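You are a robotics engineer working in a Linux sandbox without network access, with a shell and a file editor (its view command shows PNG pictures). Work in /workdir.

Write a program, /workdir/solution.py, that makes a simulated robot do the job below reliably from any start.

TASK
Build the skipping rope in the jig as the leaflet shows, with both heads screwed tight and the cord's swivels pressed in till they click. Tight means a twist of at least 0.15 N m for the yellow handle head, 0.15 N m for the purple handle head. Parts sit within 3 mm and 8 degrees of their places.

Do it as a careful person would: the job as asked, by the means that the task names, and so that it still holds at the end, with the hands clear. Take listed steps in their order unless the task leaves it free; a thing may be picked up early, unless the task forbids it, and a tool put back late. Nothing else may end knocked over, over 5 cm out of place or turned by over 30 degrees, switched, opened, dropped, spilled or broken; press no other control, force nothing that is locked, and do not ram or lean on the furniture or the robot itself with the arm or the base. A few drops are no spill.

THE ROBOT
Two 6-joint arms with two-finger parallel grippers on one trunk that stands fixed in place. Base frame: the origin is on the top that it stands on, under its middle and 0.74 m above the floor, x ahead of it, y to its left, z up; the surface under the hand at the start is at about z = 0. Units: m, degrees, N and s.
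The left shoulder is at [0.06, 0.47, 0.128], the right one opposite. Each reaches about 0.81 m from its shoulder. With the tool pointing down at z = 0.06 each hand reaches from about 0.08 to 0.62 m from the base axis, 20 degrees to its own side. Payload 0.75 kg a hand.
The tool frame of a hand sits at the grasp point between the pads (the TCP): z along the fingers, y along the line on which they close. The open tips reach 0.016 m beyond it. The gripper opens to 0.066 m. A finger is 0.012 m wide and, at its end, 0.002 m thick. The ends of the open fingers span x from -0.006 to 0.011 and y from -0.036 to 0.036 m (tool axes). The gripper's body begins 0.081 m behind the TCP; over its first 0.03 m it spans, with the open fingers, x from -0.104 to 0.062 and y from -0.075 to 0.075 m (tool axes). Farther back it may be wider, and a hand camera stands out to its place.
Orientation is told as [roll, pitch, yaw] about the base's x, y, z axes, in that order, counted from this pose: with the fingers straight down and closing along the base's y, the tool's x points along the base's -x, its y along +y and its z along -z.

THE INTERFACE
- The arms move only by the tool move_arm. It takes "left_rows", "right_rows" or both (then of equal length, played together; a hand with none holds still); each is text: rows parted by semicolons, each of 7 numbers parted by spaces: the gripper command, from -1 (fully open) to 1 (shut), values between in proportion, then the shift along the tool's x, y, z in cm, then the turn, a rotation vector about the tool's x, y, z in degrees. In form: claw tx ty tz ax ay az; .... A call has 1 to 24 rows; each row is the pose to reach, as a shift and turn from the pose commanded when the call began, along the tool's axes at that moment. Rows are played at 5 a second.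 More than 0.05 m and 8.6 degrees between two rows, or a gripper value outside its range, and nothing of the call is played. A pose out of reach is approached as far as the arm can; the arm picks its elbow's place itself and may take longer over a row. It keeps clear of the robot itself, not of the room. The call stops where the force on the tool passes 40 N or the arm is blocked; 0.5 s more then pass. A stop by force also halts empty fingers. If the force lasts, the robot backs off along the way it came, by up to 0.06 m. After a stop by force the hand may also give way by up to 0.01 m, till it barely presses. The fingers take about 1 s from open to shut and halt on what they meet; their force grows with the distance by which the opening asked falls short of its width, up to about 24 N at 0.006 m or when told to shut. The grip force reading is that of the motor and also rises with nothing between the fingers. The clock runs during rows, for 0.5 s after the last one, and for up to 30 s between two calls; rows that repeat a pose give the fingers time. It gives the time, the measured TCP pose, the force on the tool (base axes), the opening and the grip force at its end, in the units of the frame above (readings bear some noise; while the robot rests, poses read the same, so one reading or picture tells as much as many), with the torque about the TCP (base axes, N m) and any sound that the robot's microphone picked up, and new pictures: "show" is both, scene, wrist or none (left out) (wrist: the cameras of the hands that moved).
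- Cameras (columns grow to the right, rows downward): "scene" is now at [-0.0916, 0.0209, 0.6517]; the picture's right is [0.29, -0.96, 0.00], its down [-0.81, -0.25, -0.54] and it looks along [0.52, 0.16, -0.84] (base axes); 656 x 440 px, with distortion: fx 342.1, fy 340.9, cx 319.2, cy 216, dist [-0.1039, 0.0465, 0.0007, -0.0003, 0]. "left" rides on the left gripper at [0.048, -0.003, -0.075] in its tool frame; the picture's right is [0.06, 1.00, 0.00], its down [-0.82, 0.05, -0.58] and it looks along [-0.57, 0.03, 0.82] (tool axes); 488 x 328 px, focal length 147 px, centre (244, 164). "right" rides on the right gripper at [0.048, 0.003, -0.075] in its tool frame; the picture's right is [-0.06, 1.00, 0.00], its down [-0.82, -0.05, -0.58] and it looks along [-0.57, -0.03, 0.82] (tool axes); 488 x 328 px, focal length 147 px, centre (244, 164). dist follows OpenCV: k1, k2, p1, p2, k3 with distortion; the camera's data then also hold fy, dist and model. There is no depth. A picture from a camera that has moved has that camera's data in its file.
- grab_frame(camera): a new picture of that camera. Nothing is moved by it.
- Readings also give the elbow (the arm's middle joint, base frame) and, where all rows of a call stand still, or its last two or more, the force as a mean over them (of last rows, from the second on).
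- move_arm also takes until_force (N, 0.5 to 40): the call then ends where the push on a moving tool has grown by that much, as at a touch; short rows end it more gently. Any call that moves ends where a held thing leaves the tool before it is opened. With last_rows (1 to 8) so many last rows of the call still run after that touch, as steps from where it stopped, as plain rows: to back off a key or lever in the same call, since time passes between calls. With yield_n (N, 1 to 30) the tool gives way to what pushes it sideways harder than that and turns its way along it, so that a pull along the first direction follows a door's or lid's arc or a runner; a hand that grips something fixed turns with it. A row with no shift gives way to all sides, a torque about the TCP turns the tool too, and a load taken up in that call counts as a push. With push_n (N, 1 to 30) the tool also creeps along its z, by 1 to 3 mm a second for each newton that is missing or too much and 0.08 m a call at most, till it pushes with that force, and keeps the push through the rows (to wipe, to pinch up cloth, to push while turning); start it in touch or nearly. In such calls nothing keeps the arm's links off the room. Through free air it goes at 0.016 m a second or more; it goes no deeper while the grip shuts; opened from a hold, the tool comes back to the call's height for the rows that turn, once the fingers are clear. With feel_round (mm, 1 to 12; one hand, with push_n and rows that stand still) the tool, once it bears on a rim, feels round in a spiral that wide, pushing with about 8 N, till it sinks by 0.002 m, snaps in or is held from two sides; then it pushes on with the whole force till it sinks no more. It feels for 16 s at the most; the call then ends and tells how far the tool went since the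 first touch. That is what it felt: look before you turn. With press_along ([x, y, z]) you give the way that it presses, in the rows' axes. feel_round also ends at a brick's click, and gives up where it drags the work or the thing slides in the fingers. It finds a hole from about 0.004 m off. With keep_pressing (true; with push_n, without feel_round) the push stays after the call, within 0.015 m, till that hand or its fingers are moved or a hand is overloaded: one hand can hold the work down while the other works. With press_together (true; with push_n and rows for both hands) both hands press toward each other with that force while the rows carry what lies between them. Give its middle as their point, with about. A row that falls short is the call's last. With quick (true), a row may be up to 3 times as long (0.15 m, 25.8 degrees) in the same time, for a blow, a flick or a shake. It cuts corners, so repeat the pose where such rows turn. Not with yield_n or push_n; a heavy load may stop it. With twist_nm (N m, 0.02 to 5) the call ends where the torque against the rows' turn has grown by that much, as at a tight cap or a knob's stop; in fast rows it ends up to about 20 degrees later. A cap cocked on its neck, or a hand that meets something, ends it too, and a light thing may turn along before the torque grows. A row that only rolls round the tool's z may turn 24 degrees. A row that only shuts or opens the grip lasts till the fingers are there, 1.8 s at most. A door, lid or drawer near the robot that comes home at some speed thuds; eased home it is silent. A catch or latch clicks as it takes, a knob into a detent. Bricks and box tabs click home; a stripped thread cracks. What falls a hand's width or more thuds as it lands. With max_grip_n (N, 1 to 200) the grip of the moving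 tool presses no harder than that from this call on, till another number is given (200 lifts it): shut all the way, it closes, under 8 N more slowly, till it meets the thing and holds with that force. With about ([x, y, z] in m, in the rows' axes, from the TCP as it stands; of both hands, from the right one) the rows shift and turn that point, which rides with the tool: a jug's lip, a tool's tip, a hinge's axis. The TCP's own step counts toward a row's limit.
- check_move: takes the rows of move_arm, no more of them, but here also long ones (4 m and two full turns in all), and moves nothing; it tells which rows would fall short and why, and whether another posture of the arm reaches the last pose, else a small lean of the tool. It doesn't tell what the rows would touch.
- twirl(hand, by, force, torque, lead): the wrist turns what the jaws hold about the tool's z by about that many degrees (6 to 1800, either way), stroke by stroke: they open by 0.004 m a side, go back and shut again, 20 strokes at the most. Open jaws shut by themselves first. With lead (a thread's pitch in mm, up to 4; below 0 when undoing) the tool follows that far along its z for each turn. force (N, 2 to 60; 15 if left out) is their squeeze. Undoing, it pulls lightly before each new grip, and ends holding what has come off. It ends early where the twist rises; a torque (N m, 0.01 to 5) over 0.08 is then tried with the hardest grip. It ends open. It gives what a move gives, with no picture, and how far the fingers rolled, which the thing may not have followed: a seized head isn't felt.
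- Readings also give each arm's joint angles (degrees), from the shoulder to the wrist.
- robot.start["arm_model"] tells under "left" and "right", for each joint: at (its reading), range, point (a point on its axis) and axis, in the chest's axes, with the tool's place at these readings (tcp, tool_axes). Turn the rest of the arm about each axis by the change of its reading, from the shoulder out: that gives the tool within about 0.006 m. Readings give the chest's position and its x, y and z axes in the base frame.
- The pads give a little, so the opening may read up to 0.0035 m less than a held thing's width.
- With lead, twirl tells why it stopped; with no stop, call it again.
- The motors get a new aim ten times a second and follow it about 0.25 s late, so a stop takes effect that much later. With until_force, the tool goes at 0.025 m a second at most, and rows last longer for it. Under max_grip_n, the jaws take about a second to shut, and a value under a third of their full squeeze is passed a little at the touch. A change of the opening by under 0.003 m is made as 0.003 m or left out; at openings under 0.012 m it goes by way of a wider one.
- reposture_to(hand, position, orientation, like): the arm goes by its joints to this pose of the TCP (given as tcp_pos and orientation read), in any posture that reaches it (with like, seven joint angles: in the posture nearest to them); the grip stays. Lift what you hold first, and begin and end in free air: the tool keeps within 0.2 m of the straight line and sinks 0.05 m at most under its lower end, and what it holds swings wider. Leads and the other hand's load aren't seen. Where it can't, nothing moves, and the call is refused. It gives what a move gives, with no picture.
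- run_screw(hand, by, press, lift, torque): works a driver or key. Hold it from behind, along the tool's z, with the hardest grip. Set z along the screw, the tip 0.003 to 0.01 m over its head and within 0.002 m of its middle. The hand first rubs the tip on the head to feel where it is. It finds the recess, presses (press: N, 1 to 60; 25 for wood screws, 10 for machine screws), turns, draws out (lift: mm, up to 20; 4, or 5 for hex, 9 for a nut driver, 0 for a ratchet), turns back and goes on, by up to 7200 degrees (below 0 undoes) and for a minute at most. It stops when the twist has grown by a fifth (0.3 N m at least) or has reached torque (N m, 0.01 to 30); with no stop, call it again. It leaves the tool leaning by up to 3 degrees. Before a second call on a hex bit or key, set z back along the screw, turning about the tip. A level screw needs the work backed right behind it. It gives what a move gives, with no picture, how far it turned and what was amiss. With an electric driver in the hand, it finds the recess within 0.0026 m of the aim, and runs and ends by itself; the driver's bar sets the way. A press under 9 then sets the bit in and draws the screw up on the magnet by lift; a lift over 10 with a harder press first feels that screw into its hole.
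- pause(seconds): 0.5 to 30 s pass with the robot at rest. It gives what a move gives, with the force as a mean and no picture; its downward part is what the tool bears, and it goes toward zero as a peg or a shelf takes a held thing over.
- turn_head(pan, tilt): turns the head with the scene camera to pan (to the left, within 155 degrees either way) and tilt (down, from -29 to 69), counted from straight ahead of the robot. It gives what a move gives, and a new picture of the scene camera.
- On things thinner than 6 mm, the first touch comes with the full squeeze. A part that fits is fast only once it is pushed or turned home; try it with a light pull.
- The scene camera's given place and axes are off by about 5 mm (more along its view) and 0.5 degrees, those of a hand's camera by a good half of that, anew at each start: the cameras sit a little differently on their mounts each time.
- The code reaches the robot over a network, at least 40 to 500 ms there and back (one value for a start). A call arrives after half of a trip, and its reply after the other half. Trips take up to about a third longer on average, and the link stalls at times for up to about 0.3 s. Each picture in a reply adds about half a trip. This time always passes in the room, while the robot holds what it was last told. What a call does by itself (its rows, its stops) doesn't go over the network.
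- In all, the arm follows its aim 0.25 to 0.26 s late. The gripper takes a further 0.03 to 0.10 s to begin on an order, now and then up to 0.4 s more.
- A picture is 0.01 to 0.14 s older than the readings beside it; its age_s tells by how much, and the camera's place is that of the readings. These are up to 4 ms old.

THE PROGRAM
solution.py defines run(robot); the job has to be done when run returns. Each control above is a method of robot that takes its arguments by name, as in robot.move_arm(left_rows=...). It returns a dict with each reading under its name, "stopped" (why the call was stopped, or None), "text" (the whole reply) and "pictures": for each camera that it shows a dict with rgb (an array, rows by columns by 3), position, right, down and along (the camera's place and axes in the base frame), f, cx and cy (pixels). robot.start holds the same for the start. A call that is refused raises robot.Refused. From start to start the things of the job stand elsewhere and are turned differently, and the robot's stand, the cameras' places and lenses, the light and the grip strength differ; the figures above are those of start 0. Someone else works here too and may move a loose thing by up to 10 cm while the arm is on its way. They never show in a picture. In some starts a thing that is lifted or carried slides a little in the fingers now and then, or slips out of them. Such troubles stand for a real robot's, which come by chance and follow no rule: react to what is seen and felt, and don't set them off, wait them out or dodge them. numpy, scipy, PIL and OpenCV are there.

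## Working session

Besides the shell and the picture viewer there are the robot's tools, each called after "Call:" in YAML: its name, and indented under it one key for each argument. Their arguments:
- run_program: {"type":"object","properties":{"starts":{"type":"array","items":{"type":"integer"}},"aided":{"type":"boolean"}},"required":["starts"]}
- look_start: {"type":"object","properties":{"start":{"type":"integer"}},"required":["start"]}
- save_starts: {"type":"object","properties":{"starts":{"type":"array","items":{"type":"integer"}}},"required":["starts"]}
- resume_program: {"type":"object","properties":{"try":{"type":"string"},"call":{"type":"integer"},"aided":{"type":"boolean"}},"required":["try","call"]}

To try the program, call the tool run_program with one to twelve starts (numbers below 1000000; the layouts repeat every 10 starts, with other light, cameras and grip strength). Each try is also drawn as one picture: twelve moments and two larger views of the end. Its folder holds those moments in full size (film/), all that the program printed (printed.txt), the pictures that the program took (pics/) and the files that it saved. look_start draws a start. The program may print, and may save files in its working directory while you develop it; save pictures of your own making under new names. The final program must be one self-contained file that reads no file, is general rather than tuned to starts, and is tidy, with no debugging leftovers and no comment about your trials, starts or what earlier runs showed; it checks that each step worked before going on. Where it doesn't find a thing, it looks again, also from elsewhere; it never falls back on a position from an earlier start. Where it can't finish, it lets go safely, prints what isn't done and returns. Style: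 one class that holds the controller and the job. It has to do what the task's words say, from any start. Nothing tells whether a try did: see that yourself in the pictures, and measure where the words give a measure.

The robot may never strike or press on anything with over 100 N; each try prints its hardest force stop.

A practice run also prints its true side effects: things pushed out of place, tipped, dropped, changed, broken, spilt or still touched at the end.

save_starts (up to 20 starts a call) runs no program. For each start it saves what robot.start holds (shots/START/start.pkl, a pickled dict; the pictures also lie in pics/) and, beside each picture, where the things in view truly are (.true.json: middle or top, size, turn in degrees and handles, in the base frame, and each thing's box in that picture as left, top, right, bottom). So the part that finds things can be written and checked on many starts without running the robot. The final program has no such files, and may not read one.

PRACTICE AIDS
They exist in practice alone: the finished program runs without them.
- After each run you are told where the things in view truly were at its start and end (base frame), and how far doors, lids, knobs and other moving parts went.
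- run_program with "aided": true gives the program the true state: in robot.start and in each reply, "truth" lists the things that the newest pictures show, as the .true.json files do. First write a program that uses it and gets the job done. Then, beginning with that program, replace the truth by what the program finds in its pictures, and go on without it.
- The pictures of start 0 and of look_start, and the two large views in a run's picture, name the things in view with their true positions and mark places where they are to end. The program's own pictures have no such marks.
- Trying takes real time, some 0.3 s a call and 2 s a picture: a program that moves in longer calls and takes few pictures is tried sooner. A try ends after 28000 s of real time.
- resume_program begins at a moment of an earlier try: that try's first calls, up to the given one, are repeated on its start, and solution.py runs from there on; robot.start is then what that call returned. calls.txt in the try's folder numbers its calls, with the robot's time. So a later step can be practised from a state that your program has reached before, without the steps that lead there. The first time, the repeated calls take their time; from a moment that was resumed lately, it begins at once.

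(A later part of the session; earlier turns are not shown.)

```bash
cd /workdir; cat dev/lg.sh; W=170 sh dev/lg.sh 029_start109 485 770 '.' | head -230
```

```text
# usage: lg.sh run from to [pattern]
awk -v a=$2 -v b=$3 '{ if ($2 ~ /^[0-9]+$/ && $1!="settle") n=$2+0; if (n>=a && n<=b) print }' /workdir/runs/$1*/out.txt | grep -v '^settle' | grep -v "N'\]$" | grep -vE '^look [0-9]+ [a-z]+$' | grep -E "${4:-.}" | awk '{ if ($1=="look" && $2==p) {last=$0; next} if (last) print last; last=""; if ($1=="look") {last=$0; p=$2} else print } END {if (last) print last}' | cut -c1-${W:-140}
seen 487 purple ring 1.0 0.57 [-0.5 0.1 74.7] t[0. 0.] h0
MARK done 487
STEP 487 white counter on yellow core
veto 0.008 [ 130. -423.8 78. ] t[0. 0.] h-150
veto 0.008 [ 130. -423.8 78. ] t[0. 0.] h-140
veto 0.008 [ 130. -423.8 78. ] t[0. 0.] h-160
veto 0.008 [ 130. -423.8 78. ] t[0. 0.] h-130
veto 0.008 [ 130. -423.8 78. ] t[0. 0.] h-170
veto 0.008 [ 130. -423.8 78. ] t[0. 0.] h-120
veto 0.008 [ 130. -423.8 78. ] t[0. 0.] h180
veto 0.008 [ 130. -423.8 78. ] t[0. 0.] h-110
veto 0.008 [ 130. -423.8 78. ] t[0. 0.] h170
veto 0.008 [ 130. -423.8 78. ] t[0. 0.] h-100
veto 0.008 [ 130. -423.8 78. ] t[0. 0.] h160
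veto 0.008 [ 130. -423.8 78. ] t[0. 0.] h-90
veto 0.008 [ 130. -423.8 78. ] t[0. 0.] h150
veto 0.008 [ 130. -423.8 78. ] t[0. 0.] h-80
veto 0.008 [ 130. -423.8 78. ] t[0. 0.] h140
veto 0.008 [ 130. -423.8 78. ] t[0. 0.] h-70
veto 0.008 [ 130. -423.8 78. ] t[0. 0.] h130
veto 0.008 [ 130. -423.8 78. ] t[0. 0.] h-60
veto 0.008 [ 130. -423.8 78. ] t[0. 0.] h120
veto 0.008 [ 130. -423.8 78. ] t[0. 0.] h-50
veto 0.008 [ 148.2 -413.3 74.7] t[-17. -9.8] h-150
veto 0.008 [ 149.7 -416.6 74.7] t[-18.4 -6.7] h-160
veto 0.008 [ 146.1 -410.3 74.7] t[-15. -12.6] h-140
veto 0.008 [ 130. -423.8 78. ] t[0. 0.] h110
veto 0.008 [ 150.7 -420.1 74.7] t[-19.3 -3.4] h-170
veto 0.008 [ 143.5 -407.7 74.7] t[-12.6 -15. ] h-130
veto 0.008 [ 151. -423.8 74.7] t[-19.6 0. ] h180
veto 0.008 [ 140.5 -405.6 74.7] t[ -9.8 -17. ] h-120
veto 0.008 [ 150.7 -427.4 74.7] t[-19.3 3.4] h170
veto 0.008 [ 137.2 -404. 74.7] t[ -6.7 -18.4] h-110
veto 0.008 [ 149.7 -430.9 74.7] t[-18.4 6.7] h160
veto 0.008 [ 130. -423.8 78. ] t[0. 0.] h-40
veto 0.008 [ 133.6 -403.1 74.7] t[ -3.4 -19.3] h-100
veto 0.008 [ 148.2 -434.3 74.7] t[-17. 9.8] h150
veto 0.008 [ 130. -402.8 74.7] t[ -0. -19.6] h-90
veto 0.008 [ 130. -423.8 78. ] t[0. 0.] h100
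veto 0.008 [ 146.1 -437.3 74.7] t[-15. 12.6] h140
veto 0.008 [ 126.3 -403.1 74.7] t[ 3.4 -19.3] h-80
veto 0.008 [ 143.5 -439.8 74.7] t[-12.6 15. ] h130
veto 0.008 [ 122.8 -404. 74.7] t[ 6.7 -18.4] h-70
veto 0.008 [ 130. -423.8 78. ] t[0. 0.] h-30
veto 0.008 [ 140.5 -441.9 74.7] t[-9.8 17. ] h120
veto 0.008 [ 119.5 -405.6 74.7] t[ 9.8 -17. ] h-60
veto 0.008 [ 130. -423.8 78. ] t[0. 0.] h90
veto 0.008 [ 137.2 -443.5 74.7] t[-6.7 18.4] h110
veto 0.008 [ 116.5 -407.7 74.7] t[ 12.6 -15. ] h-50
veto 0.008 [ 133.6 -444.4 74.7] t[-3.4 19.3] h100
veto 0.008 [ 113.9 -410.3 74.7] t[ 15. -12.6] h-40
veto 0.008 [ 130. -444.8 74.7] t[ 0. 19.6] h90
veto 0.008 [ 130. -423.8 78. ] t[0. 0.] h-20
veto 0.008 [ 111.8 -413.3 74.7] t[17. -9.8] h-30
veto 0.008 [ 126.3 -444.4 74.7] t[ 3.4 19.3] h80
veto 0.008 [ 130. -423.8 78. ] t[0. 0.] h80
veto 0.008 [ 110.2 -416.6 74.7] t[18.4 -6.7] h-20
veto 0.008 [ 122.8 -443.5 74.7] t[ 6.7 18.4] h70
veto 0.008 [ 109.3 -420.1 74.7] t[19.3 -3.4] h-10
veto 0.008 [ 130. -423.8 78. ] t[0. 0.] h-10
veto 0.008 [ 109. -423.8 74.7] t[19.6 -0. ] h-0
veto 0.008 [ 130. -423.8 78. ] t[0. 0.] h70
veto 0.008 [ 130. -423.8 78. ] t[0. 0.] h-0
veto 0.008 [ 130. -423.8 78. ] t[0. 0.] h60
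veto 0.008 [ 130. -423.8 78. ] t[0. 0.] h10
veto 0.003 [ 130. -423.8 23. ] t[0. 0.] h50
veto 0.008 [ 130. -423.8 78. ] t[0. 0.] h20
veto 0.008 [ 121.1 -448.2 72.8] t[ 8.3 22.8] h-110
veto 0.008 [ 104.3 -419.2 72.8] t[23.8 -4.2] h170
veto 0.008 [ 125.5 -449.4 72.8] t[ 4.2 23.8] h-100
veto 0.008 [ 105.5 -414.8 72.8] t[22.8 -8.3] h160
veto 0.008 [ 130. -449.8 72.8] t[ 0. 24.2] h-90
veto 0.008 [ 107.4 -410.7 72.8] t[ 21. -12.1] h150
veto 0.008 [ 134.5 -449.4 72.8] t[-4.2 23.8] h-80
veto 0.008 [ 110. -407. 72.8] t[ 18.5 -15.6] h140
veto 0.008 [ 138.9 -448.2 72.8] t[-8.3 22.8] h-70
veto 0.008 [ 113.2 -403.8 72.8] t[ 15.6 -18.5] h130
veto 0.008 [ 143. -446.3 72.8] t[-12.1 21. ] h-60
veto 0.008 [ 117. -401.2 72.8] t[ 12.1 -21. ] h120
veto 0.008 [ 146.7 -443.7 72.8] t[-15.6 18.5] h-50
veto 0.008 [ 121.1 -399.3 72.8] t[ 8.3 -22.8] h110
veto 0.008 [ 149.9 -440.5 72.8] t[-18.5 15.6] h-40
veto 0.008 [ 125.5 -398.1 72.8] t[ 4.2 -23.8] h100
veto 0.008 [ 152.5 -436.8 72.8] t[-21. 12.1] h-30
veto 0.008 [ 130. -397.7 72.8] t[ -0. -24.2] h90
veto 0.008 [ 154.4 -432.7 72.8] t[-22.8 8.3] h-20
veto 0.008 [ 134.5 -398.1 72.8] t[ -4.2 -23.8] h80
veto 0.008 [ 155.6 -428.3 72.8] t[-23.8 4.2] h-10
veto 0.008 [ 138.9 -399.3 72.8] t[ -8.3 -22.8] h70
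veto 0.008 [ 156. -423.8 72.8] t[-24.2 0. ] h-0
veto 0.008 [ 143. -401.2 72.8] t[-12.1 -21. ] h60
veto 0.008 [ 130. -378.9 61.9] t[ -0. -40.5] h90
veto 0.008 [ 168.9 -446.2 61.9] t[-35.1 20.3] h-30
veto 0.008 [ 107.5 -462.6 61.9] t[20.3 35.1] h-120
veto 0.008 [ 122.2 -379.5 61.9] t[ 7. -39.9] h100
veto 0.008 [ 164.4 -452.6 61.9] t[-31. 26.] h-40
veto 0.008 [ 114.6 -381.6 61.9] t[ 13.9 -38.1] h110
veto 0.008 [ 158.8 -458.1 61.9] t[-26. 31.] h-50
veto 0.008 [ 85.1 -423.8 61.9] t[40.5 0. ] h180
veto 0.008 [ 114.6 -465.9 61.9] t[13.9 38.1] h-110
veto 0.008 [ 107.5 -384.9 61.9] t[ 20.3 -35.1] h120
veto 0.008 [ 152.4 -462.6 61.9] t[-20.3 35.1] h-60
veto 0.008 [ 145.3 -465.9 61.9] t[-13.9 38.1] h-70
veto 0.008 [ 101.1 -389.4 61.9] t[ 26. -31.] h130
veto 0.008 [ 122.2 -468. 61.9] t[ 7. 39.9] h-100
veto 0.008 [ 85.8 -416. 61.9] t[39.9 -7. ] h170
veto 0.008 [ 137.8 -468. 61.9] t[-7. 39.9] h-80
veto 0.008 [ 130. -468.6 61.9] t[ 0. 40.5] h-90
veto 0.008 [ 95.6 -394.9 61.9] t[ 31. -26.] h140
veto 0.008 [ 87.8 -408.4 61.9] t[ 38.1 -13.9] h160
veto 0.008 [ 91.1 -401.3 61.9] t[ 35.1 -20.3] h150
grasp 596 white counter mid [ 130. -423.8 17. ] axis [ 0. 0. 10.] None 7s
true [0.454, 0.437, 0.017] yaw -95.0 tilt 0
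SETBACK 596 there is no way to take hold of the white counter ['stack', 'fetch', 'grasp', '_grasp', 'choose_grasp']
UNSEEN 600 white counter 0.34 0.84 [ 0. 0. 92.] t[0. 0.] h-0
TRUE skip counter [0.454, 0.437, 0.017] yaw -95.0 tilt 0 [0.0, 0.034]
look 611 left wcou:0.1
UNSEEN 613 white counter 0.12 0.31 [ 0. 0. 92.] t[0. 0.] h-0
TRUE skip counter [0.454, 0.437, 0.017] yaw -95.0 tilt 0 [0.0, 0.034]
look 618 left wcou:0.1
UNSEEN 620 white counter 0.38 0.84 [ 0. 0. 92.] t[0. 0.] h-0
TRUE skip counter [0.454, 0.437, 0.017] yaw -95.0 tilt 0 [0.0, 0.034]
look 625 left wcou:0.2
UNSEEN 627 white counter 0.14 0.27 [ 0. 0. 92.] t[0. 0.] h-0
TRUE skip counter [0.454, 0.437, 0.017] yaw -95.0 tilt 0 [0.0, 0.034]
look 632 left wcou:0.2
UNSEEN 634 white counter 0.38 0.84 [ 0. 0. 92.] t[0. 0.] h-0
TRUE skip counter [0.454, 0.437, 0.017] yaw -95.0 tilt 0 [0.0, 0.034]
missing ['white counter'] finds [('white counter', [511.0, 443.0], 0)] 1
grasp 637 white counter mid [521.2 448.4 17. ] axis [ 0. 0. 10.] None 4s
true [0.454, 0.437, 0.017] yaw -95.0 tilt 0
SETBACK 637 there is no way to take hold of the white counter ['stack', 'fetch', 'grasp', '_grasp', 'choose_grasp']
UNSEEN 641 white counter 0.47 0.84 [ 0. 0. 92.] t[0. 0.] h-0
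TRUE skip counter [0.454, 0.437, 0.017] yaw -95.0 tilt 0 [0.0, 0.034]
look 649 left wcou:0.2
UNSEEN 651 white counter 0.25 0.31 [ 0. 0. 92.] t[0. 0.] h-0
TRUE skip counter [0.454, 0.437, 0.017] yaw -95.0 tilt 0 [0.0, 0.034]
look 656 left wcou:0.2
UNSEEN 658 white counter 0.31 0.84 [ 0. 0. 92.] t[0. 0.] h-0
TRUE skip counter [0.454, 0.437, 0.017] yaw -95.0 tilt 0 [0.0, 0.034]
look 663 left wcou:0.2
UNSEEN 665 white counter 0.0 0.27 [ 0. 0. 92.] t[0. 0.] h-0
TRUE skip counter [0.454, 0.437, 0.017] yaw -95.0 tilt 0 [0.0, 0.034]
look 670 left wcou:0.2
UNSEEN 672 white counter 0.34 0.84 [ 0. 0. 92.] t[0. 0.] h-0
TRUE skip counter [0.454, 0.437, 0.017] yaw -95.0 tilt 0 [0.0, 0.034]
missing ['white counter'] finds [('white counter', [513.0, 440.0], 0)] 1
grasp 675 white counter mid [512.9 439. 17. ] axis [ 0. 0. 10.] None 4s
true [0.454, 0.437, 0.017] yaw -95.0 tilt 0
SETBACK 675 there is no way to take hold of the white counter ['stack', 'fetch', 'grasp', '_grasp', 'choose_grasp']
UNSEEN 679 white counter 0.5 0.84 [ 0. 0. 92.] t[0. 0.] h-0
TRUE skip counter [0.454, 0.437, 0.017] yaw -95.0 tilt 0 [0.0, 0.034]
look 687 left wcou:0.2
UNSEEN 689 white counter 0.12 0.31 [ 0. 0. 92.] t[0. 0.] h-0
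TRUE skip counter [0.454, 0.437, 0.017] yaw -95.0 tilt 0 [0.0, 0.034]
look 694 left wcou:0.2
UNSEEN 696 white counter 0.38 0.84 [ 0. 0. 92.] t[0. 0.] h-0
TRUE skip counter [0.454, 0.437, 0.017] yaw -95.0 tilt 0 [0.0, 0.034]
look 701 left wcou:0.2
UNSEEN 703 white counter 0.12 0.31 [ 0. 0. 92.] t[0. 0.] h-0
TRUE skip counter [0.454, 0.437, 0.017] yaw -95.0 tilt 0 [0.0, 0.034]
look 708 left wcou:0.2
UNSEEN 710 white counter 0.31 0.84 [ 0. 0. 92.] t[0. 0.] h-0
TRUE skip counter [0.454, 0.437, 0.017] yaw -95.0 tilt 0 [0.0, 0.034]
missing ['white counter'] finds [('white counter', [457.0, 434.0], 0)] 1
grasp 715 white counter mid [452.9 437.7 17. ] axis [ 0. 0. 10.] left w48 lean-12 head-130 1s
true [0.454, 0.437, 0.017] yaw -95.0 tilt 0
look 719 left phea:0.5
poses 719 white counter 3 0.98
grasp 721 white counter mid [452.1 437.6 17. ] axis [ 0. 0. 10.] left w48 lean-12 head-130 1s
true [0.454, 0.437, 0.017] yaw -95.0 tilt 0
look 725 left HELD 0.9 [-2.4 1.2 22.7] t[12.1 -0.6] h50
look 731 left HELD 0.9 [-2.4 0.9 22.6] t[12. -0.5] h50
look 732 right HELD 1.0 [-2.2 0.9 22.4] t[12. -0.5] h50
look 734 left HELD 0.8 [-2.3 0.7 22.4] t[12. -0.5] h50
look 737 left HELD 0.8 [-2.3 0.7 22.4] t[12. -0.5] h50
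hovering white counter [-0.6 -0.5 4.7] at [334. 188.2 148.7]
TRUE yellow handle core [0.338, 0.188, 0.076] -90.0 0 [0.008, 0.145]
TRUE skip counter [0.337, 0.187, 0.167] -10.0 1 [0.15, 0.184]
dip 9.7 sunk 9.9 in 10 [ 0.4 -0.5 -0.5]
seen 750 white counter 0.59 0.95 [ 0.4 -0.5 92. ] t[0. 0.] h-0
TRUE skip counter [0.338, 0.187, 0.117] yaw -10.0 tilt 0 [0.1, 0.134]
MARK done 750
STEP 750 white counter on yellow core
display 755 None
TRUE skip counter [0.338, 0.187, 0.117] yaw -10.0 tilt 0 [0.1, 0.134]
display 758 -10.3
TRUE skip counter [0.338, 0.187, 0.117] yaw -10.0 tilt 0 [0.1, 0.134]
display 766 -86.3
TRUE skip counter [0.338, 0.188, 0.117] yaw -86.0 tilt 0 [0.1, 0.134]
seen 767 white counter 0.82 1.0 [-0.5 -0.1 91.9] t[0. 0.] h-0
TRUE skip counter [0.338, 0.188, 0.117] yaw -86.0 tilt 0 [0.1, 0.134]
MARK done 767
STEP 767 yellow ring on purple core
```

```bash
cd /workdir; cat src/d_job.py
```

```text
    # ----------------------------------------------------------------- looking

    def park(self, hand):
        """Takes a hand up and to its own side, out of the scene camera's way."""
        spot = hand.pivots[0] * [1, 1, 0] + ((0.17, 0.13, 0.24) if hand is self.left else (0.24, 0.1, 0.24))
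        if length(self.where(hand)[:3, 3] - spot) > 20 * MM:
            self.travel(hand, self.outward(hand, spot))

    def clear_view(self, hand):
        """Parks both hands; the given one first rises straight up, as something unknown may stand beside it."""
        tool = self.where(hand)
        self.glide(hand, self.within_reach(hand, raised(tool, max(0, 0.2 - tool[2, 3]))))
        for each in self.hands:
            self.park(each)

    def make_way(self, hand, tool):
        """Parks a hand unless the other, going to a tool pose, will stay well on its own side."""
        ahead = (self.where(hand)[1, 3] - apply(tool, [0 * UP, -0.15 * UP])[:, 1]) * np.sign(hand.pivots[0, 1])
        if ahead.min() < 0.19:
            self.park(hand)

    def watch_jig(self):
        """Places the right hand so that its camera sees the handles from the side."""
        spot = apply(self.where(self.jig), (0.16, -0.11, 0.19))
        if length(self.where(self.right)[:3, 3] - spot) > 20 * MM:
            self.travel(self.right, pointing(spot, bearing(self.where(self.jig)[:3, 3] - spot), 50 * DEG))

    def watch_across(self, hand, worker):
        """Places a hand so that its camera sees the other hand's fingers from near by and from their side."""
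        work, body, obstacles = self.where(worker), self.body(hand, OPEN), self.obstacles(hand)
        taken, options = KDTree(apply(work, self.body(worker, OPEN))), []
        for turned, distance in itertools.product(range(-30, 31, 15), (0.11, 0.14, 0.17, 0.21, 0.25)):
            tool = self.outward(hand, np.r_[work[:2, 3], 0.2], turned, 50)
            tool = pose(distance * np.cross(UP, tool[:3, 1])) @ tool
            if taken.query(apply(tool, body))[0].min() > 35 * MM:
                cost = self.cost(hand, tool, body, obstacles, 30 * MM)
                options.append((cost + 20 * distance + 4 * (tool[:, 1] @ work[:, 1]) ** 2, tool))
        cost, tool = min(options, key=lambda option: option[0], default=(np.inf, None))
        if cost < np.inf:
            self.set_jaws(hand, OPEN)
            self.travel(hand, tool)

    def survey(self):
        """Finds everything, and learns the arms' errors by looking at it from several sides."""
        for hand in self.hands:
            tool = self.where(hand)
            inward = 0.1 * (hand.pivots[0] - tool[:3, 3])
            self.glide(hand, pose((*inward[:2], max(0, 0.23 - tool[2, 3]))) @ tool)
            self.park(hand)
        for pan in (20, 0, 40, -20):
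            self.take_readings(self.robot.turn_head(pan=pan, tilt=56))
            view = self.snap(self.overview)
            for fixture in (self.jig, self.rack):
                if not fixture.found:
                    self.find_fixture(view, fixture)
            self.furniture += self.boards(view, self.unexplained(view)) * self.jig.found
            if self.jig.found and self.rack.found:
                break
        else:
            raise RuntimeError("the jig or the rack is nowhere to be seen")
        for thing in self.things:
            if (thing.kind, thing.colour) in RACK_SLOTS:
                slot = pose(np.multiply(RACK_SLOTS[thing.kind, thing.colour], MM))
                self.attach(thing, self.rack, slot, [0.5, 0.5, 0.2, 0.5, 0.5, 0])
        self.look(self.overview)
        self.look(self.left.camera)
        jig, rack = self.where(self.jig)[:3, 3], self.where(self.rack)[:3, 3]
        parts = (jig + self.left.pivots[0] * [1, 1, 0]) / 2 + (0.1, 0.08, 0)
        for hand, spot, turned, lean in [
                (self.left, parts + (0, 0.08, 0.17), 20, 0), (self.left, parts + (0.03, -0.04, 0.12), 0, 0),
                (self.left, parts + (-0.02, -0.08, 0.16), -70, 0), (self.left, jig + (0, 0.03, 0.12), 40, 0),
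                (self.left, jig + (-0.02, 0.05, 0.12), 0, 25), (self.left, parts + (0, 0, 0.2), 0, 0),
                (self.right, rack + (0.02, -0.04, 0.22), -30, 0), (self.right, rack + (0, 0, 0.19), 45, 0)]:
            self.travel(hand, self.outward(hand, spot, turned, lean))
            self.look(hand.camera)
        self.park(self.right)

    def lookouts(self, hand):
        """Brings one camera after another to a place from where it may see a missing part."""
        yield hand.camera
        self.clear_view(hand)
        yield self.overview
        for each in (hand, self.other(hand)):
            self.set_jaws(each, OPEN)
            for reach, swing in itertools.product((0.3, 0.42, 0.2), (30, 55, 80, 0, -30)):
                tool = self.outward(each, self.around(each, reach, swing) + 0.2 * UP)
                if self.cost(each, tool, self.body(each, OPEN), self.obstacles(each)) < 3:
                    self.travel(each, tool)
                    yield each.camera
            self.park(each)

    def find(self, hand, thing):
        """Looks from one place after another until a missing part turns up."""
        cameras = self.lookouts(hand)
        while not thing.found:
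            camera = next(cameras, None)
            if camera is None:
                raise RuntimeError(f"the {thing.name} is nowhere to be seen")
            self.look(camera)
            if thing.found and camera.parent is self.other(hand):
                self.park(camera.parent)

    def stays(self, hand, thing):
        """Takes a close look at a part and tells whether it is where it was thought to be."""
        before = self.where(thing)
        if thing.upset and self.is_loose(thing) and thing.kind != "core":
            self.reconsider(self.snap(hand.camera), thing)
        else:
            self.loosen(thing.slot[:2], 0.5 * MM)
            self.look(hand.camera)
        if thing.support < 0.3 < thing.shown and thing.parent is self.rack:
            self.clear_view(hand)
            self.find_fixture(self.snap(self.overview), self.rack)
            self.look(self.overview)
            if thing.support < 0.3:
                self.lose(thing)
            return False
        if thing.support < 0.3 < thing.shown:
            thing.found, thing.parent = False, None
        return thing.found and length(gap(before, self.where(thing))[:3]) < 5 * MM

    def is_seen(self, hand, thing):
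        """Whether a hand's camera, or else another, shows a part where it is thought to be."""
        for camera in (hand.camera, self.other(hand).camera, self.overview):
            view = self.snap(camera)
            before = self.state.copy(), self.covariance.copy()
            self.fit(view)
            if thing.shown > 0.1 and thing.support > 0.55:
                return True
            self.state, self.covariance = before
        return False

    # ---------------------------------------------------------------- handling

    def holds(self, hand, thing, leans, seats=()):
        """Yields the holds square across a part that also suit one of its seats; both are (cost, pose) pairs."""
        grip, place = GRIPS[thing.kind], self.where(thing)
        body, obstacles = self.body(hand, grip.width), self.obstacles(hand, thing, thing.parent)
        height = grip.height * (0.87 if is_lying(place) else 1)
        for lean, heading in itertools.product(leans, grip.headings if seats else ALL_ROUND):
            tool = self.off_table(place @ pointing(height * UP, heading * DEG, lean * DEG), grip.short)
            if tool[2, 2] < -0.45 and abs(tool[2, 1]) < 0.2:
                cost = self.cost(hand, tool, body, obstacles)
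                if cost < np.inf and seats:
                    hold = np.linalg.inv(place) @ tool
                    cost += min(extra + self.cost(hand, seat @ hold, body, obstacles) for extra, seat in seats)
                    cost += ((heading - 90) / 42) ** 6 * (grip.headings != ALL_ROUND)
                yield cost + abs(lean - grip.leans[0]) / 60 + 50 * tool[2, 1] ** 2, tool

    def rough_holds(self, hand, thing):
        """Yields the holds from any side, with wider jaws, that are only good for moving a part: (cost, tool)."""
        grip, place = GRIPS[thing.kind], self.where(thing)
        body, obstacles = self.body(hand, grip.width + WIDER), self.obstacles(hand)
        shares = (1,) if not is_lying(place) else (0.9, 0.45, 1.25) if thing.kind == "core" else (0.9, 0.6, 1.2)
        for share, lean, heading in itertools.product(shares, (0, -20, 25, 45), ALL_ROUND):
            tool = self.off_table(pointing(apply(place, share * grip.height * UP), heading * DEG, lean * DEG), grip.short)
            askew = (tool[:, 1] @ place[:, 2]) ** 2
            if askew < 0.2 or thing.kind != "core":
                flaws = abs(lean) / 60 + askew * (11 - 10 * askew) + 4 * abs(share - shares[0])
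                yield self.cost(hand, tool, body, obstacles) + flaws, tool

    @staticmethod
    def off_table(tool, short):
        """A tool pose drawn back along the fingers by that much, or by what keeps their tips off the table."""
        tool = tool @ pose(-np.clip((23 * MM - tool[2, 3]) / max(-tool[2, 2], 0.4), short, 10 * MM) * UP)
        return raised(tool, max(0, 2 * MM - apply(tool, JAW)[:, 2].min()))

    def first_clear(self, hand, options):
        """Of (cost, tool pose, ...) options the cheapest that keeps off the robot's body: its first pose, or None."""
        for cost, *tools in sorted(options, key=lambda option: option[0]):
            if cost < np.inf and all(self.clears_robot(hand, tool @ pose(-STAND_OFF * UP), 8 * MM)
                                     and self.clears_robot(hand, tool, 3 * MM) for tool in tools):
                return tools[0]
        return None

    def choose_grasp(self, hand, thing, seats):
        """The hand, jaws' width and tool pose to take a part: ready for use, else to set it upright, else to move it."""
        grip, other = GRIPS[thing.kind], self.other(hand)
        ways = [(hand, grip.width, self.holds(hand, thing, grip.leans, seats)),
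                (hand, grip.width, self.holds(hand, thing, (0, -12, -24, 50, 60, -50, -60, 150))),
                (hand, grip.width + WIDER, self.rough_holds(hand, thing)),
                (other, grip.width + WIDER, self.rough_holds(other, thing))]
        for taker, width, options in ways[:None if thing.parent in (None, self.rack) else 1]:
            tool = self.first_clear(taker, options)
            if tool is not None:
                return taker, width, tool
        thing.found = not self.is_loose(thing)
        raise RuntimeError(f"there is no way to take hold of the {thing.name}")

    def grasp(self, worker, thing, seats):
        """Makes one attempt to take hold of a part; returns whether a hand has it."""
        hand, width, tool = self.choose_grasp(worker, thing, seats)
        self.make_way(self.other(hand), tool)
        self.set_jaws(hand, width)
        self.travel(hand, tool @ pose(-STAND_OFF * UP))
        if not self.stays(hand, thing):
            return False
        taker, jaws, tool = self.choose_grasp(worker, thing, seats)
        if taker is not hand or jaws != width:
            return False
        if length(gap(self.where(hand), tool)[3:]) > 5 * DEG:
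            self.travel(hand, tool @ pose(-STAND_OFF * UP))
        self.glide(hand, tool, 15 * MM)
        self.settle(hand, tool)
        self.set_jaws(hand, 0, GRIPS[thing.kind].force)
        self.jolt_rack(thing)
        if self.has_grip(hand):
            doubtful = self.fallen and self.is_loose(thing)
            self.hand_over(thing, hand, ROUGHLY_HELD if is_lying(self.where(thing)) else NEATLY_HELD)
            self.loosen_along(thing.slot[3:], 3 * DEG * self.local(thing)[:3, 2] * (thing.kind == "core"))
            self.tell_ends(self.look(hand.camera), thing)
            if not (doubtful and self.is_ready(thing) and thing.support < 0.35):
                return True
        self.lose(thing)
        self.set_jaws(hand, width)
        self.back_off(hand)
        return False

    def fetch(self, hand, thing, seats=()):
        """Takes a part and lifts it; one that lies, or stands awkwardly, is first put down on a free spot."""
        for _ in range(16):
            if thing.parent is hand and self.is_ready(thing):
                return
            if any(thing.parent is each for each in self.hands):
                self.put_down(thing.parent, thing, hand)
            else:
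                self.find(hand, thing)
                if self.grasp(hand, thing, seats):
                    self.glide(thing.parent, raised(self.where(thing.parent), LIFT), 10 * MM)
                    self.jolt_rack(thing)
        raise RuntimeError(f"the {thing.name} could not be picked up")

    def lean_on(self, thing):
        """The tool's lean, in degrees, at which a held part is upright."""
        across, _, along = self.local(thing)[:3, 2]
        return np.arctan2(-across, -along) / DEG

    def is_square(self, thing):
        return abs(self.local(thing)[1, 2]) < 0.25

    def is_ready(self, thing):
        """Whether a part is held so that it can be fitted; a swivel's pin has to stand out beyond the fingers."""
        leans = GRIPS[thing.kind].leans
        if thing.kind == "swivel" and apply(np.linalg.inv(self.local(thing)), JAW)[:, 2].min() < 4 * MM:
            return False
        return self.is_square(thing) and min(leans) - 8 < self.lean_on(thing) < max(leans) + 8

    def put_down(self, hand, thing, worker):
        """Stands a held part where the working hand can take it well; if it is not held for that, it is laid there."""
        self.look(hand.camera)
        grip, lean, width = GRIPS[thing.kind], self.lean_on(thing), hand.opening + 16 * MM
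        leans = [(20, np.clip(wrapped(lean - 90, 180), -30, 45))]
        if self.is_square(thing) and abs(lean) < 68 and thing.kind != "swivel":
            leans.append((0, lean if thing.kind == "core" else np.clip(lean, -35, 45)))
        body, obstacles, options = self.body(hand, width), self.obstacles(hand), []
        for (cost, lean), reach, swing, turned in itertools.product(
                leans, np.arange(0.22, 0.6, 0.05), range(-15, 76, 15), (0, 50, -50, 100, -100, 150, -150)):
            tool = self.outward(hand, self.around(hand, reach, swing), turned, lean)
            tool = raised(tool, MM - apply(tool, body)[:, 2].min())
            place = tool @ self.local(thing)
            spot = apply(place, grip.height * UP)
            again = (pointing(spot, bearing(place[:, 2]), -30 * DEG) if is_lying(place)
                     else self.outward(worker, spot, 0, grip.leans[0]))
            cost += self.cost(hand, tool, body, obstacles, 30 * MM) + 2 * length(gap(self.where(hand), tool)[:3])
            if cost < np.inf:
                cost += min(self.cost(worker, again, body, obstacles, 30 * MM), 5 + 20 * length(spot - worker.pivots[0]))
            options.append((cost, tool, again) if hand is worker else (cost, tool))
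< truncated lines 268-298 >
...e(base) @ rest @ np.linalg.inv(self.local(thing))
        return self.cost(hand, tool, self.body(hand, GRIPS[thing.kind].width), self.obstacles(hand, base))

    def hover(self, hand, thing, mouth, other):
        """Holds a part over the pose that mouth() gives, exactly on the arc along which a dip will lower it."""
        within = GRIPS[thing.kind].aim
        for visit in range(5):
            self.look(hand.camera)
            if not visit or within < MM:
                self.look(other)
            point = self.local(thing)[:3, 3]
            arc = self.levers(hand, point)[1] / self.levers(hand, point)[1, 2]
            error = gap(self.where(thing), mouth())[:3] + HOVER * arc
            if visit and length(error - error[2] * arc) < within and abs(error[2]) < 3 * MM:
                return
            goal = pose(HOVER * arc) @ mouth() @ np.linalg.inv(self.local(thing))
            if length(error) > 5 * MM or length(gap(self.where(hand), goal)[3:]) > 3 * DEG:
                self.glide(hand, goal, 8 * MM)
            self.settle(hand, goal, point, 0.7 * within, 2.5 * MM)

    def enter(self, hand, thing, mouth, other, lower):
        """Brings a part over the pose that mouth() gives and calls lower(), which tells whether it has gone in.

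        If it has caught on the rim, it is tried again a little farther off, or a square one a little turned."""
        self.travel(hand, raised(mouth(), 2 * HOVER) @ np.linalg.inv(self.local(thing)))
        heading = turn((bearing(self.where(hand)[:, 1]) - 90 * DEG) * UP)
        for *shift, angle in GROPING:
            if thing.kind == "core" or not angle:
                self.hover(hand, thing, lambda: pose(heading[:, :2] @ shift * MM) @ mouth() @ spun(angle), other)
                if lower(gap(mouth(), self.where(thing))[2]):
                    return
                self.glide(hand, raised(self.where(hand), HOVER), 8 * MM)
        raise RuntimeError(f"the {thing.name} does not go into place")

    def let_go(self, hand, thing, parent, rest, doubt):
        self.attach(thing, parent, rest, doubt)
        self.set_jaws(hand, GRIPS[thing.kind].width)

    def back_off(self, hand):
        self.glide(hand, self.within_reach(hand, self.where(hand) @ pose(-STAND_OFF * UP)))

    # ------------------------------------------------------------------- steps

    def set_core(self, hand, core, jig, rest):
        if core.parent is jig:
            return
        rests = [rest @ spun(angle) for angle in (0, 90, 180, 270)]
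        self.fetch(hand, core, [(0, self.where(jig) @ rest) for rest in rests])
        if core.upset:
            spins = sorted(range(-42, 43, 7), key=abs)      # its square foot may be turned any way
            self.try_poses(self.snap(hand.camera), core, [self.local(core) @ spun(angle) for angle in spins])
        rest = min(rests, key=lambda rest: self.cost_to_seat(hand, core, jig, rest))
        self.enter(hand, core, lambda: self.where(jig) @ raised(rest, HEIGHT["jig"] - rest[2, 3]), self.overview,
                   lambda above: self.dip(hand, above + 7 * MM, 8) > above + 4 * MM)
        self.glide(hand, self.where(jig) @ raised(rest, -MM) @ np.linalg.inv(self.local(core)), 5 * MM)
        self.let_go(hand, core, jig, rest, [0.4, 0.4, 0.3, 0.2, 0.2, 0])
        self.back_off(hand)

    def stack(self, hand, thing, core, rest):
        def seat(height):
            return self.at_ease(hand, thing, self.where(core) @ pose(height * UP))

        if thing.parent is core:
            return
        self.fetch(hand, thing)
        if self.strain(hand, seat(HEIGHT["core"] + 2 * HOVER) @ np.linalg.inv(self.local(thing))) == np.inf:
            self.put_down(hand, thing, hand)
            self.fetch(hand, thing)
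        self.watch_jig()
        self.enter(hand, thing, lambda: seat(HEIGHT["core"]), self.right.camera,
                   lambda above: self.dip(hand, above + 5 * MM, 4) > above + 2.5 * MM)
        tool, obstacles = seat(rest[2, 3] + 2 * MM) @ np.linalg.inv(self.local(thing)), self.obstacles(hand)
        while self.room(apply(tool, GRIPPER), obstacles[len(self.furniture):]) < 4.5 * MM:
            tool = raised(tool, MM)
        self.glide(hand, tool, 8 * MM)
        self.let_go(hand, thing, core, rest, [0.6, 0.6, 0.5, 0, 0, 0])

    def surround(self, hand, spot, turned):
        """Puts the open fingers round a handle from above, with the wrist rolled that far."""
        tool = self.outward(hand, spot, turned / DEG)
        if length(gap(self.where(hand), tool)[:3]) > 8 * MM or self.where(hand)[2, 2] > -0.995:
            self.travel(hand, tool)
        else:
            self.roll(hand, turned)
        self.settle(hand, tool, slack=3 * MM)

    def face_display(self, hand, counter, core, rest):
        """Turns the counter on its core till the display faces the front, allowing for the drag of a head yet to come."""
        spot, headless = apply(self.where(counter), 26 * MM * UP), self.heads[core.colour].parent is not core
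        outward = bearing(spot - hand.pivots[0])
        front = wrapped(bearing((self.where(core) @ rest)[:, 1]) + 3.5 * DEG * headless - outward)
        sides = (front + angle * DEG for angle in itertools.cycle((0, 55, 110, -55, -110, -165, -200)))
        turned = next(sides)
        for _ in range(16):
            self.surround(hand, spot, turned)
            facing = self.read_display(self.look(hand.camera), counter)
            if facing is None:
                turned = next(sides)
                continue
            error, turned = wrapped(facing - outward - front), front
            if abs(error) < (2 if headless else 4) * DEG:
                return
            self.surround(hand, spot, np.clip(front + error, -STROKE, STROKE))
            self.set_jaws(hand, 0, 10)
            self.roll(hand, hand.joints[5] * np.sign(hand.axes[5, 2]) - error)
            self.let_go(hand, counter, core, rest, [0.6, 0.6, 0.3, 0, 0, 0])
        raise RuntimeError("the counter's display does not face the front")

    def screw_head(self, hand, head, core, rest):
        def start_thread(above):
            rim = self.where(hand)[2, 3] - above
            self.dip(hand, above + 4 * MM, 4)
            self.roll(hand, -STROKE, 14 * DEG, twist_nm=0.12)
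            self.dip(hand, 3 * MM, 4)
            return self.where(hand)[2, 3] < rim - 2.2 * MM

        def mouth():
            return self.at_ease(hand, head, self.where(core) @ pose(HEIGHT["core"] * UP), STROKE / DEG)

        if head.parent is not core:
            self.fetch(hand, head)
            self.watch_jig()
            self.enter(hand, head, mouth, self.right.camera, start_thread)
        for _ in range(8):
            self.let_go(hand, head, core, rest, [0.2, 0.2, 0.3, 0.3, 0.3, 0])
            self.surround(hand, apply(self.where(head), 30 * MM * UP), STROKE)
            self.set_jaws(hand, 0)
            if self.roll(hand, -STROKE, 14 * DEG, twist_nm=0.12)["stopped"] and self.tighten(hand):
                self.set_jaws(hand, GRIPS["head"].width)
                self.back_off(hand)
                return
        raise RuntimeError(f"the {head.name} does not get tight")

    def tighten(self, hand):
        """Rolls on in small steps till two readings of the wrist average the full twist; returns whether they do."""
        twists = [0]
        while len(twists) < 24 and abs(hand.aim[5]) < 171 * DEG and np.mean(twists[-2:]) < TWIST:
            self.play(hand, [hand.aim - 2 * DEG * np.sign(hand.axes[5, 2]) * np.eye(6)[5]] * 3)
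            twists.append(hand.moment[2])
        return np.mean(twists[-2:]) >= TWIST

    def press_home(self, hand, swivel):
        """Presses a swivel down till it clicks, gripping it higher up if the fingertips bear on the head first."""
        for regrip in (False, True, True):
            if regrip:
                self.set_jaws(hand, hand.opening + 5 * MM)
                place = self.where(swivel)
                self.settle(hand, raised(self.where(hand), 3.5 * MM))
                self.set_jaws(hand, 0)
                self.attach(swivel, hand, np.linalg.inv(self.where(hand)) @ place, [1.5, 1, 1.5, 2, 2, 2])
            if not swivel.clicked:
                self.dip(hand, 12 * MM, 30)
                self.relax(hand)
            if swivel.clicked:
                return
        raise RuntimeError(f"the {swivel.name} has not clicked")

    def press_swivel(self, hand, swivel, head, rest):
        def mouth():
            return self.where(head) @ raised(rest, HEIGHT["head"] - rest[2, 3])

        other = self.other(hand)
        self.park(other)
        if swivel.parent is head:
            if not self.grasp(hand, swivel, [(0, mouth())]):
                raise RuntimeError(f"the {swivel.name} could not be gripped")
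        else:
            self.fetch(hand, swivel, [(abs(angle), mouth() @ spun(angle)) for angle in range(-42, 43, 6)])
            rest = rest @ spun(min(range(-180, 180, 3), key=lambda angle: abs(angle) + self.cost_to_seat(
                hand, swivel, head, rest @ spun(angle))))
            over = raised(mouth(), 2 * HOVER) @ np.linalg.inv(self.local(swivel))
            if hand is self.left:       # the cord has to pass behind the other handle
                for along in (0.15, 0.02):
                    self.travel(hand, self.within_reach(hand, pose(self.where(self.jig)[:3, :2] @ (along, 0.06)) @ over))
            self.travel(hand, over)
            self.watch_across(other, hand)
            self.enter(hand, swivel, mouth, other.camera,
                       lambda above: self.dip(hand, above + 5 * MM, 4) > above + 2.5 * MM or swivel.clicked)
        self.press_home(hand, swivel)
        self.let_go(hand, swivel, head, rest, [0.3, 0.3, 0.5, 0.5, 0.5, 0])
        self.park(other)
        self.back_off(hand)

    # --------------------------------------------------------------------- job

    def is_in_place(self, hand, thing):
        """Whether a part is seen in its place or has clicked; a handle may first have to be eased upright."""
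        pocket = min(apply(self.where(self.jig), list(POCKET.values())),
                     key=lambda spot: length(spot - self.where(thing)[:3, 3]))
        if self.is_seen(hand, thing) or thing.clicked:
            return True
        self.clear_view(hand)
        self.set_jaws(self.left, 56 * MM)
        for turned in (0, 90, 0, 90):
            self.surround(self.left, pocket + 145 * MM * UP, turned * DEG)
            self.set_jaws(self.left, 0, 8)
            self.set_jaws(self.left, 56 * MM)
            if self.is_seen(self.left, thing):
                break
        else:
            self.lose(thing)
        self.park(self.left)
        return thing.found

    def recover(self, hand, thing, base, rest):
        """After a setback: a part that is in its mouth is let go there, and one that has slipped is given up as lost."""
        thing.upset = True
        if thing.parent is self.other(hand):
            hand = thing.parent
        if thing.parent is hand:
            spot = apply(np.linalg.inv(self.where(base)), self.where(thing)[:3, 3])
            aside = length(spot[:2] - rest[:2, 3])
            self.take_readings(self.robot.pause(seconds=2))
            if self.has_grip(hand) and (aside > 10 * MM or spot[2] > HEIGHT[base.kind]):
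                return
            if aside > 20 * MM:
                self.lose(thing)
                self.set_jaws(hand, GRIPS[thing.kind].width)
                return
        if thing.parent is hand or not thing.found:
            self.let_go(hand, thing, base, rest, [0.5, 0.5, 5, 0.5, 0.5, 0])
            self.is_in_place(hand, thing)
        else:
            self.set_jaws(hand, max(hand.jaws, GRIPS[thing.kind].width))

    def install(self, action, hand, thing, base, position):
        """Carries out one step of the leaflet, till the part is seen in its place, square with the jig."""
        rest = standing(position, bearing(self.where(self.jig)[:, 0]) - bearing(self.where(base)[:, 0]))
        trouble = None
        for _ in range(6):
            try:
                if trouble:
                    self.recover(hand, thing, base, rest)
                trouble = None
                action(hand, thing, base, rest)
                if self.is_in_place(hand, thing):
                    return
            except (RuntimeError, self.robot.Refused) as setback:
                trouble = setback
        raise trouble or RuntimeError(f"the {thing.name} is not seen in its place")

    def steps(self):
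        """The arguments of install for each step of the leaflet."""
        displays = {}
        for colour in ("purple", "yellow"):
            yield self.set_core, self.left, self.cores[colour], self.jig, POCKET[colour]
        for colour, kind, tint in STACKING:
            core = self.cores[colour]
            level = FLANGE + sum(HEIGHT[thing.kind] for thing in self.things if thing.parent is core)
            choice = [thing for thing in self.things if thing.name == f"{tint} {kind}" and thing.parent is None]
            thing = min(choice, key=lambda each: length(gap(self.where(each), self.where(core))[:3]) if each.found else 9)
            yield self.stack, self.left, thing, core, level * UP
            if kind == "counter":
                displays[colour] = self.face_display, self.left, thing, core, level * UP
                yield displays[colour]
        for colour in POCKET:
            yield self.screw_head, self.left, self.heads[colour], self.cores[colour], HEAD_SEAT * UP
            if colour in displays:
                yield displays[colour]
        for colour, hand in zip(POCKET, self.hands):
            yield self.press_swivel, hand, self.swivels[colour], self.heads[colour], SWIVEL_SEAT * UP

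    def withdraw(self, hand):
        """Sets down what a hand still holds, and takes it clear of the work."""
        try:
            if self.held(hand):
                self.put_down(hand, self.held(hand), hand)
            self.park(hand)
        except Exception as trouble:
            print(f"The {hand.name} hand could not be parked: {trouble}")

    def build(self):
        left_over = [thing for thing in self.things if thing.kind in GRIPS]
        try:
            self.survey()
            for step in self.steps():
                self.install(*step)
                left_over = [thing for thing in left_over if thing is not step[2]]
            self.park(self.right)
            for head in self.heads.values():
                if not self.is_in_place(self.left, head):
                    raise RuntimeError(f"the {head.colour} handle is not seen upright in the jig")
            print("The skipping rope is built.")
        except Exception as trouble:
            print(f"Stopped, as {trouble}. Not fitted: {', '.join(thing.name for thing in left_over)}.")
        for hand in sorted(self.hands, key=lambda hand: bool(self.held(hand))):
            self.withdraw(hand)
```

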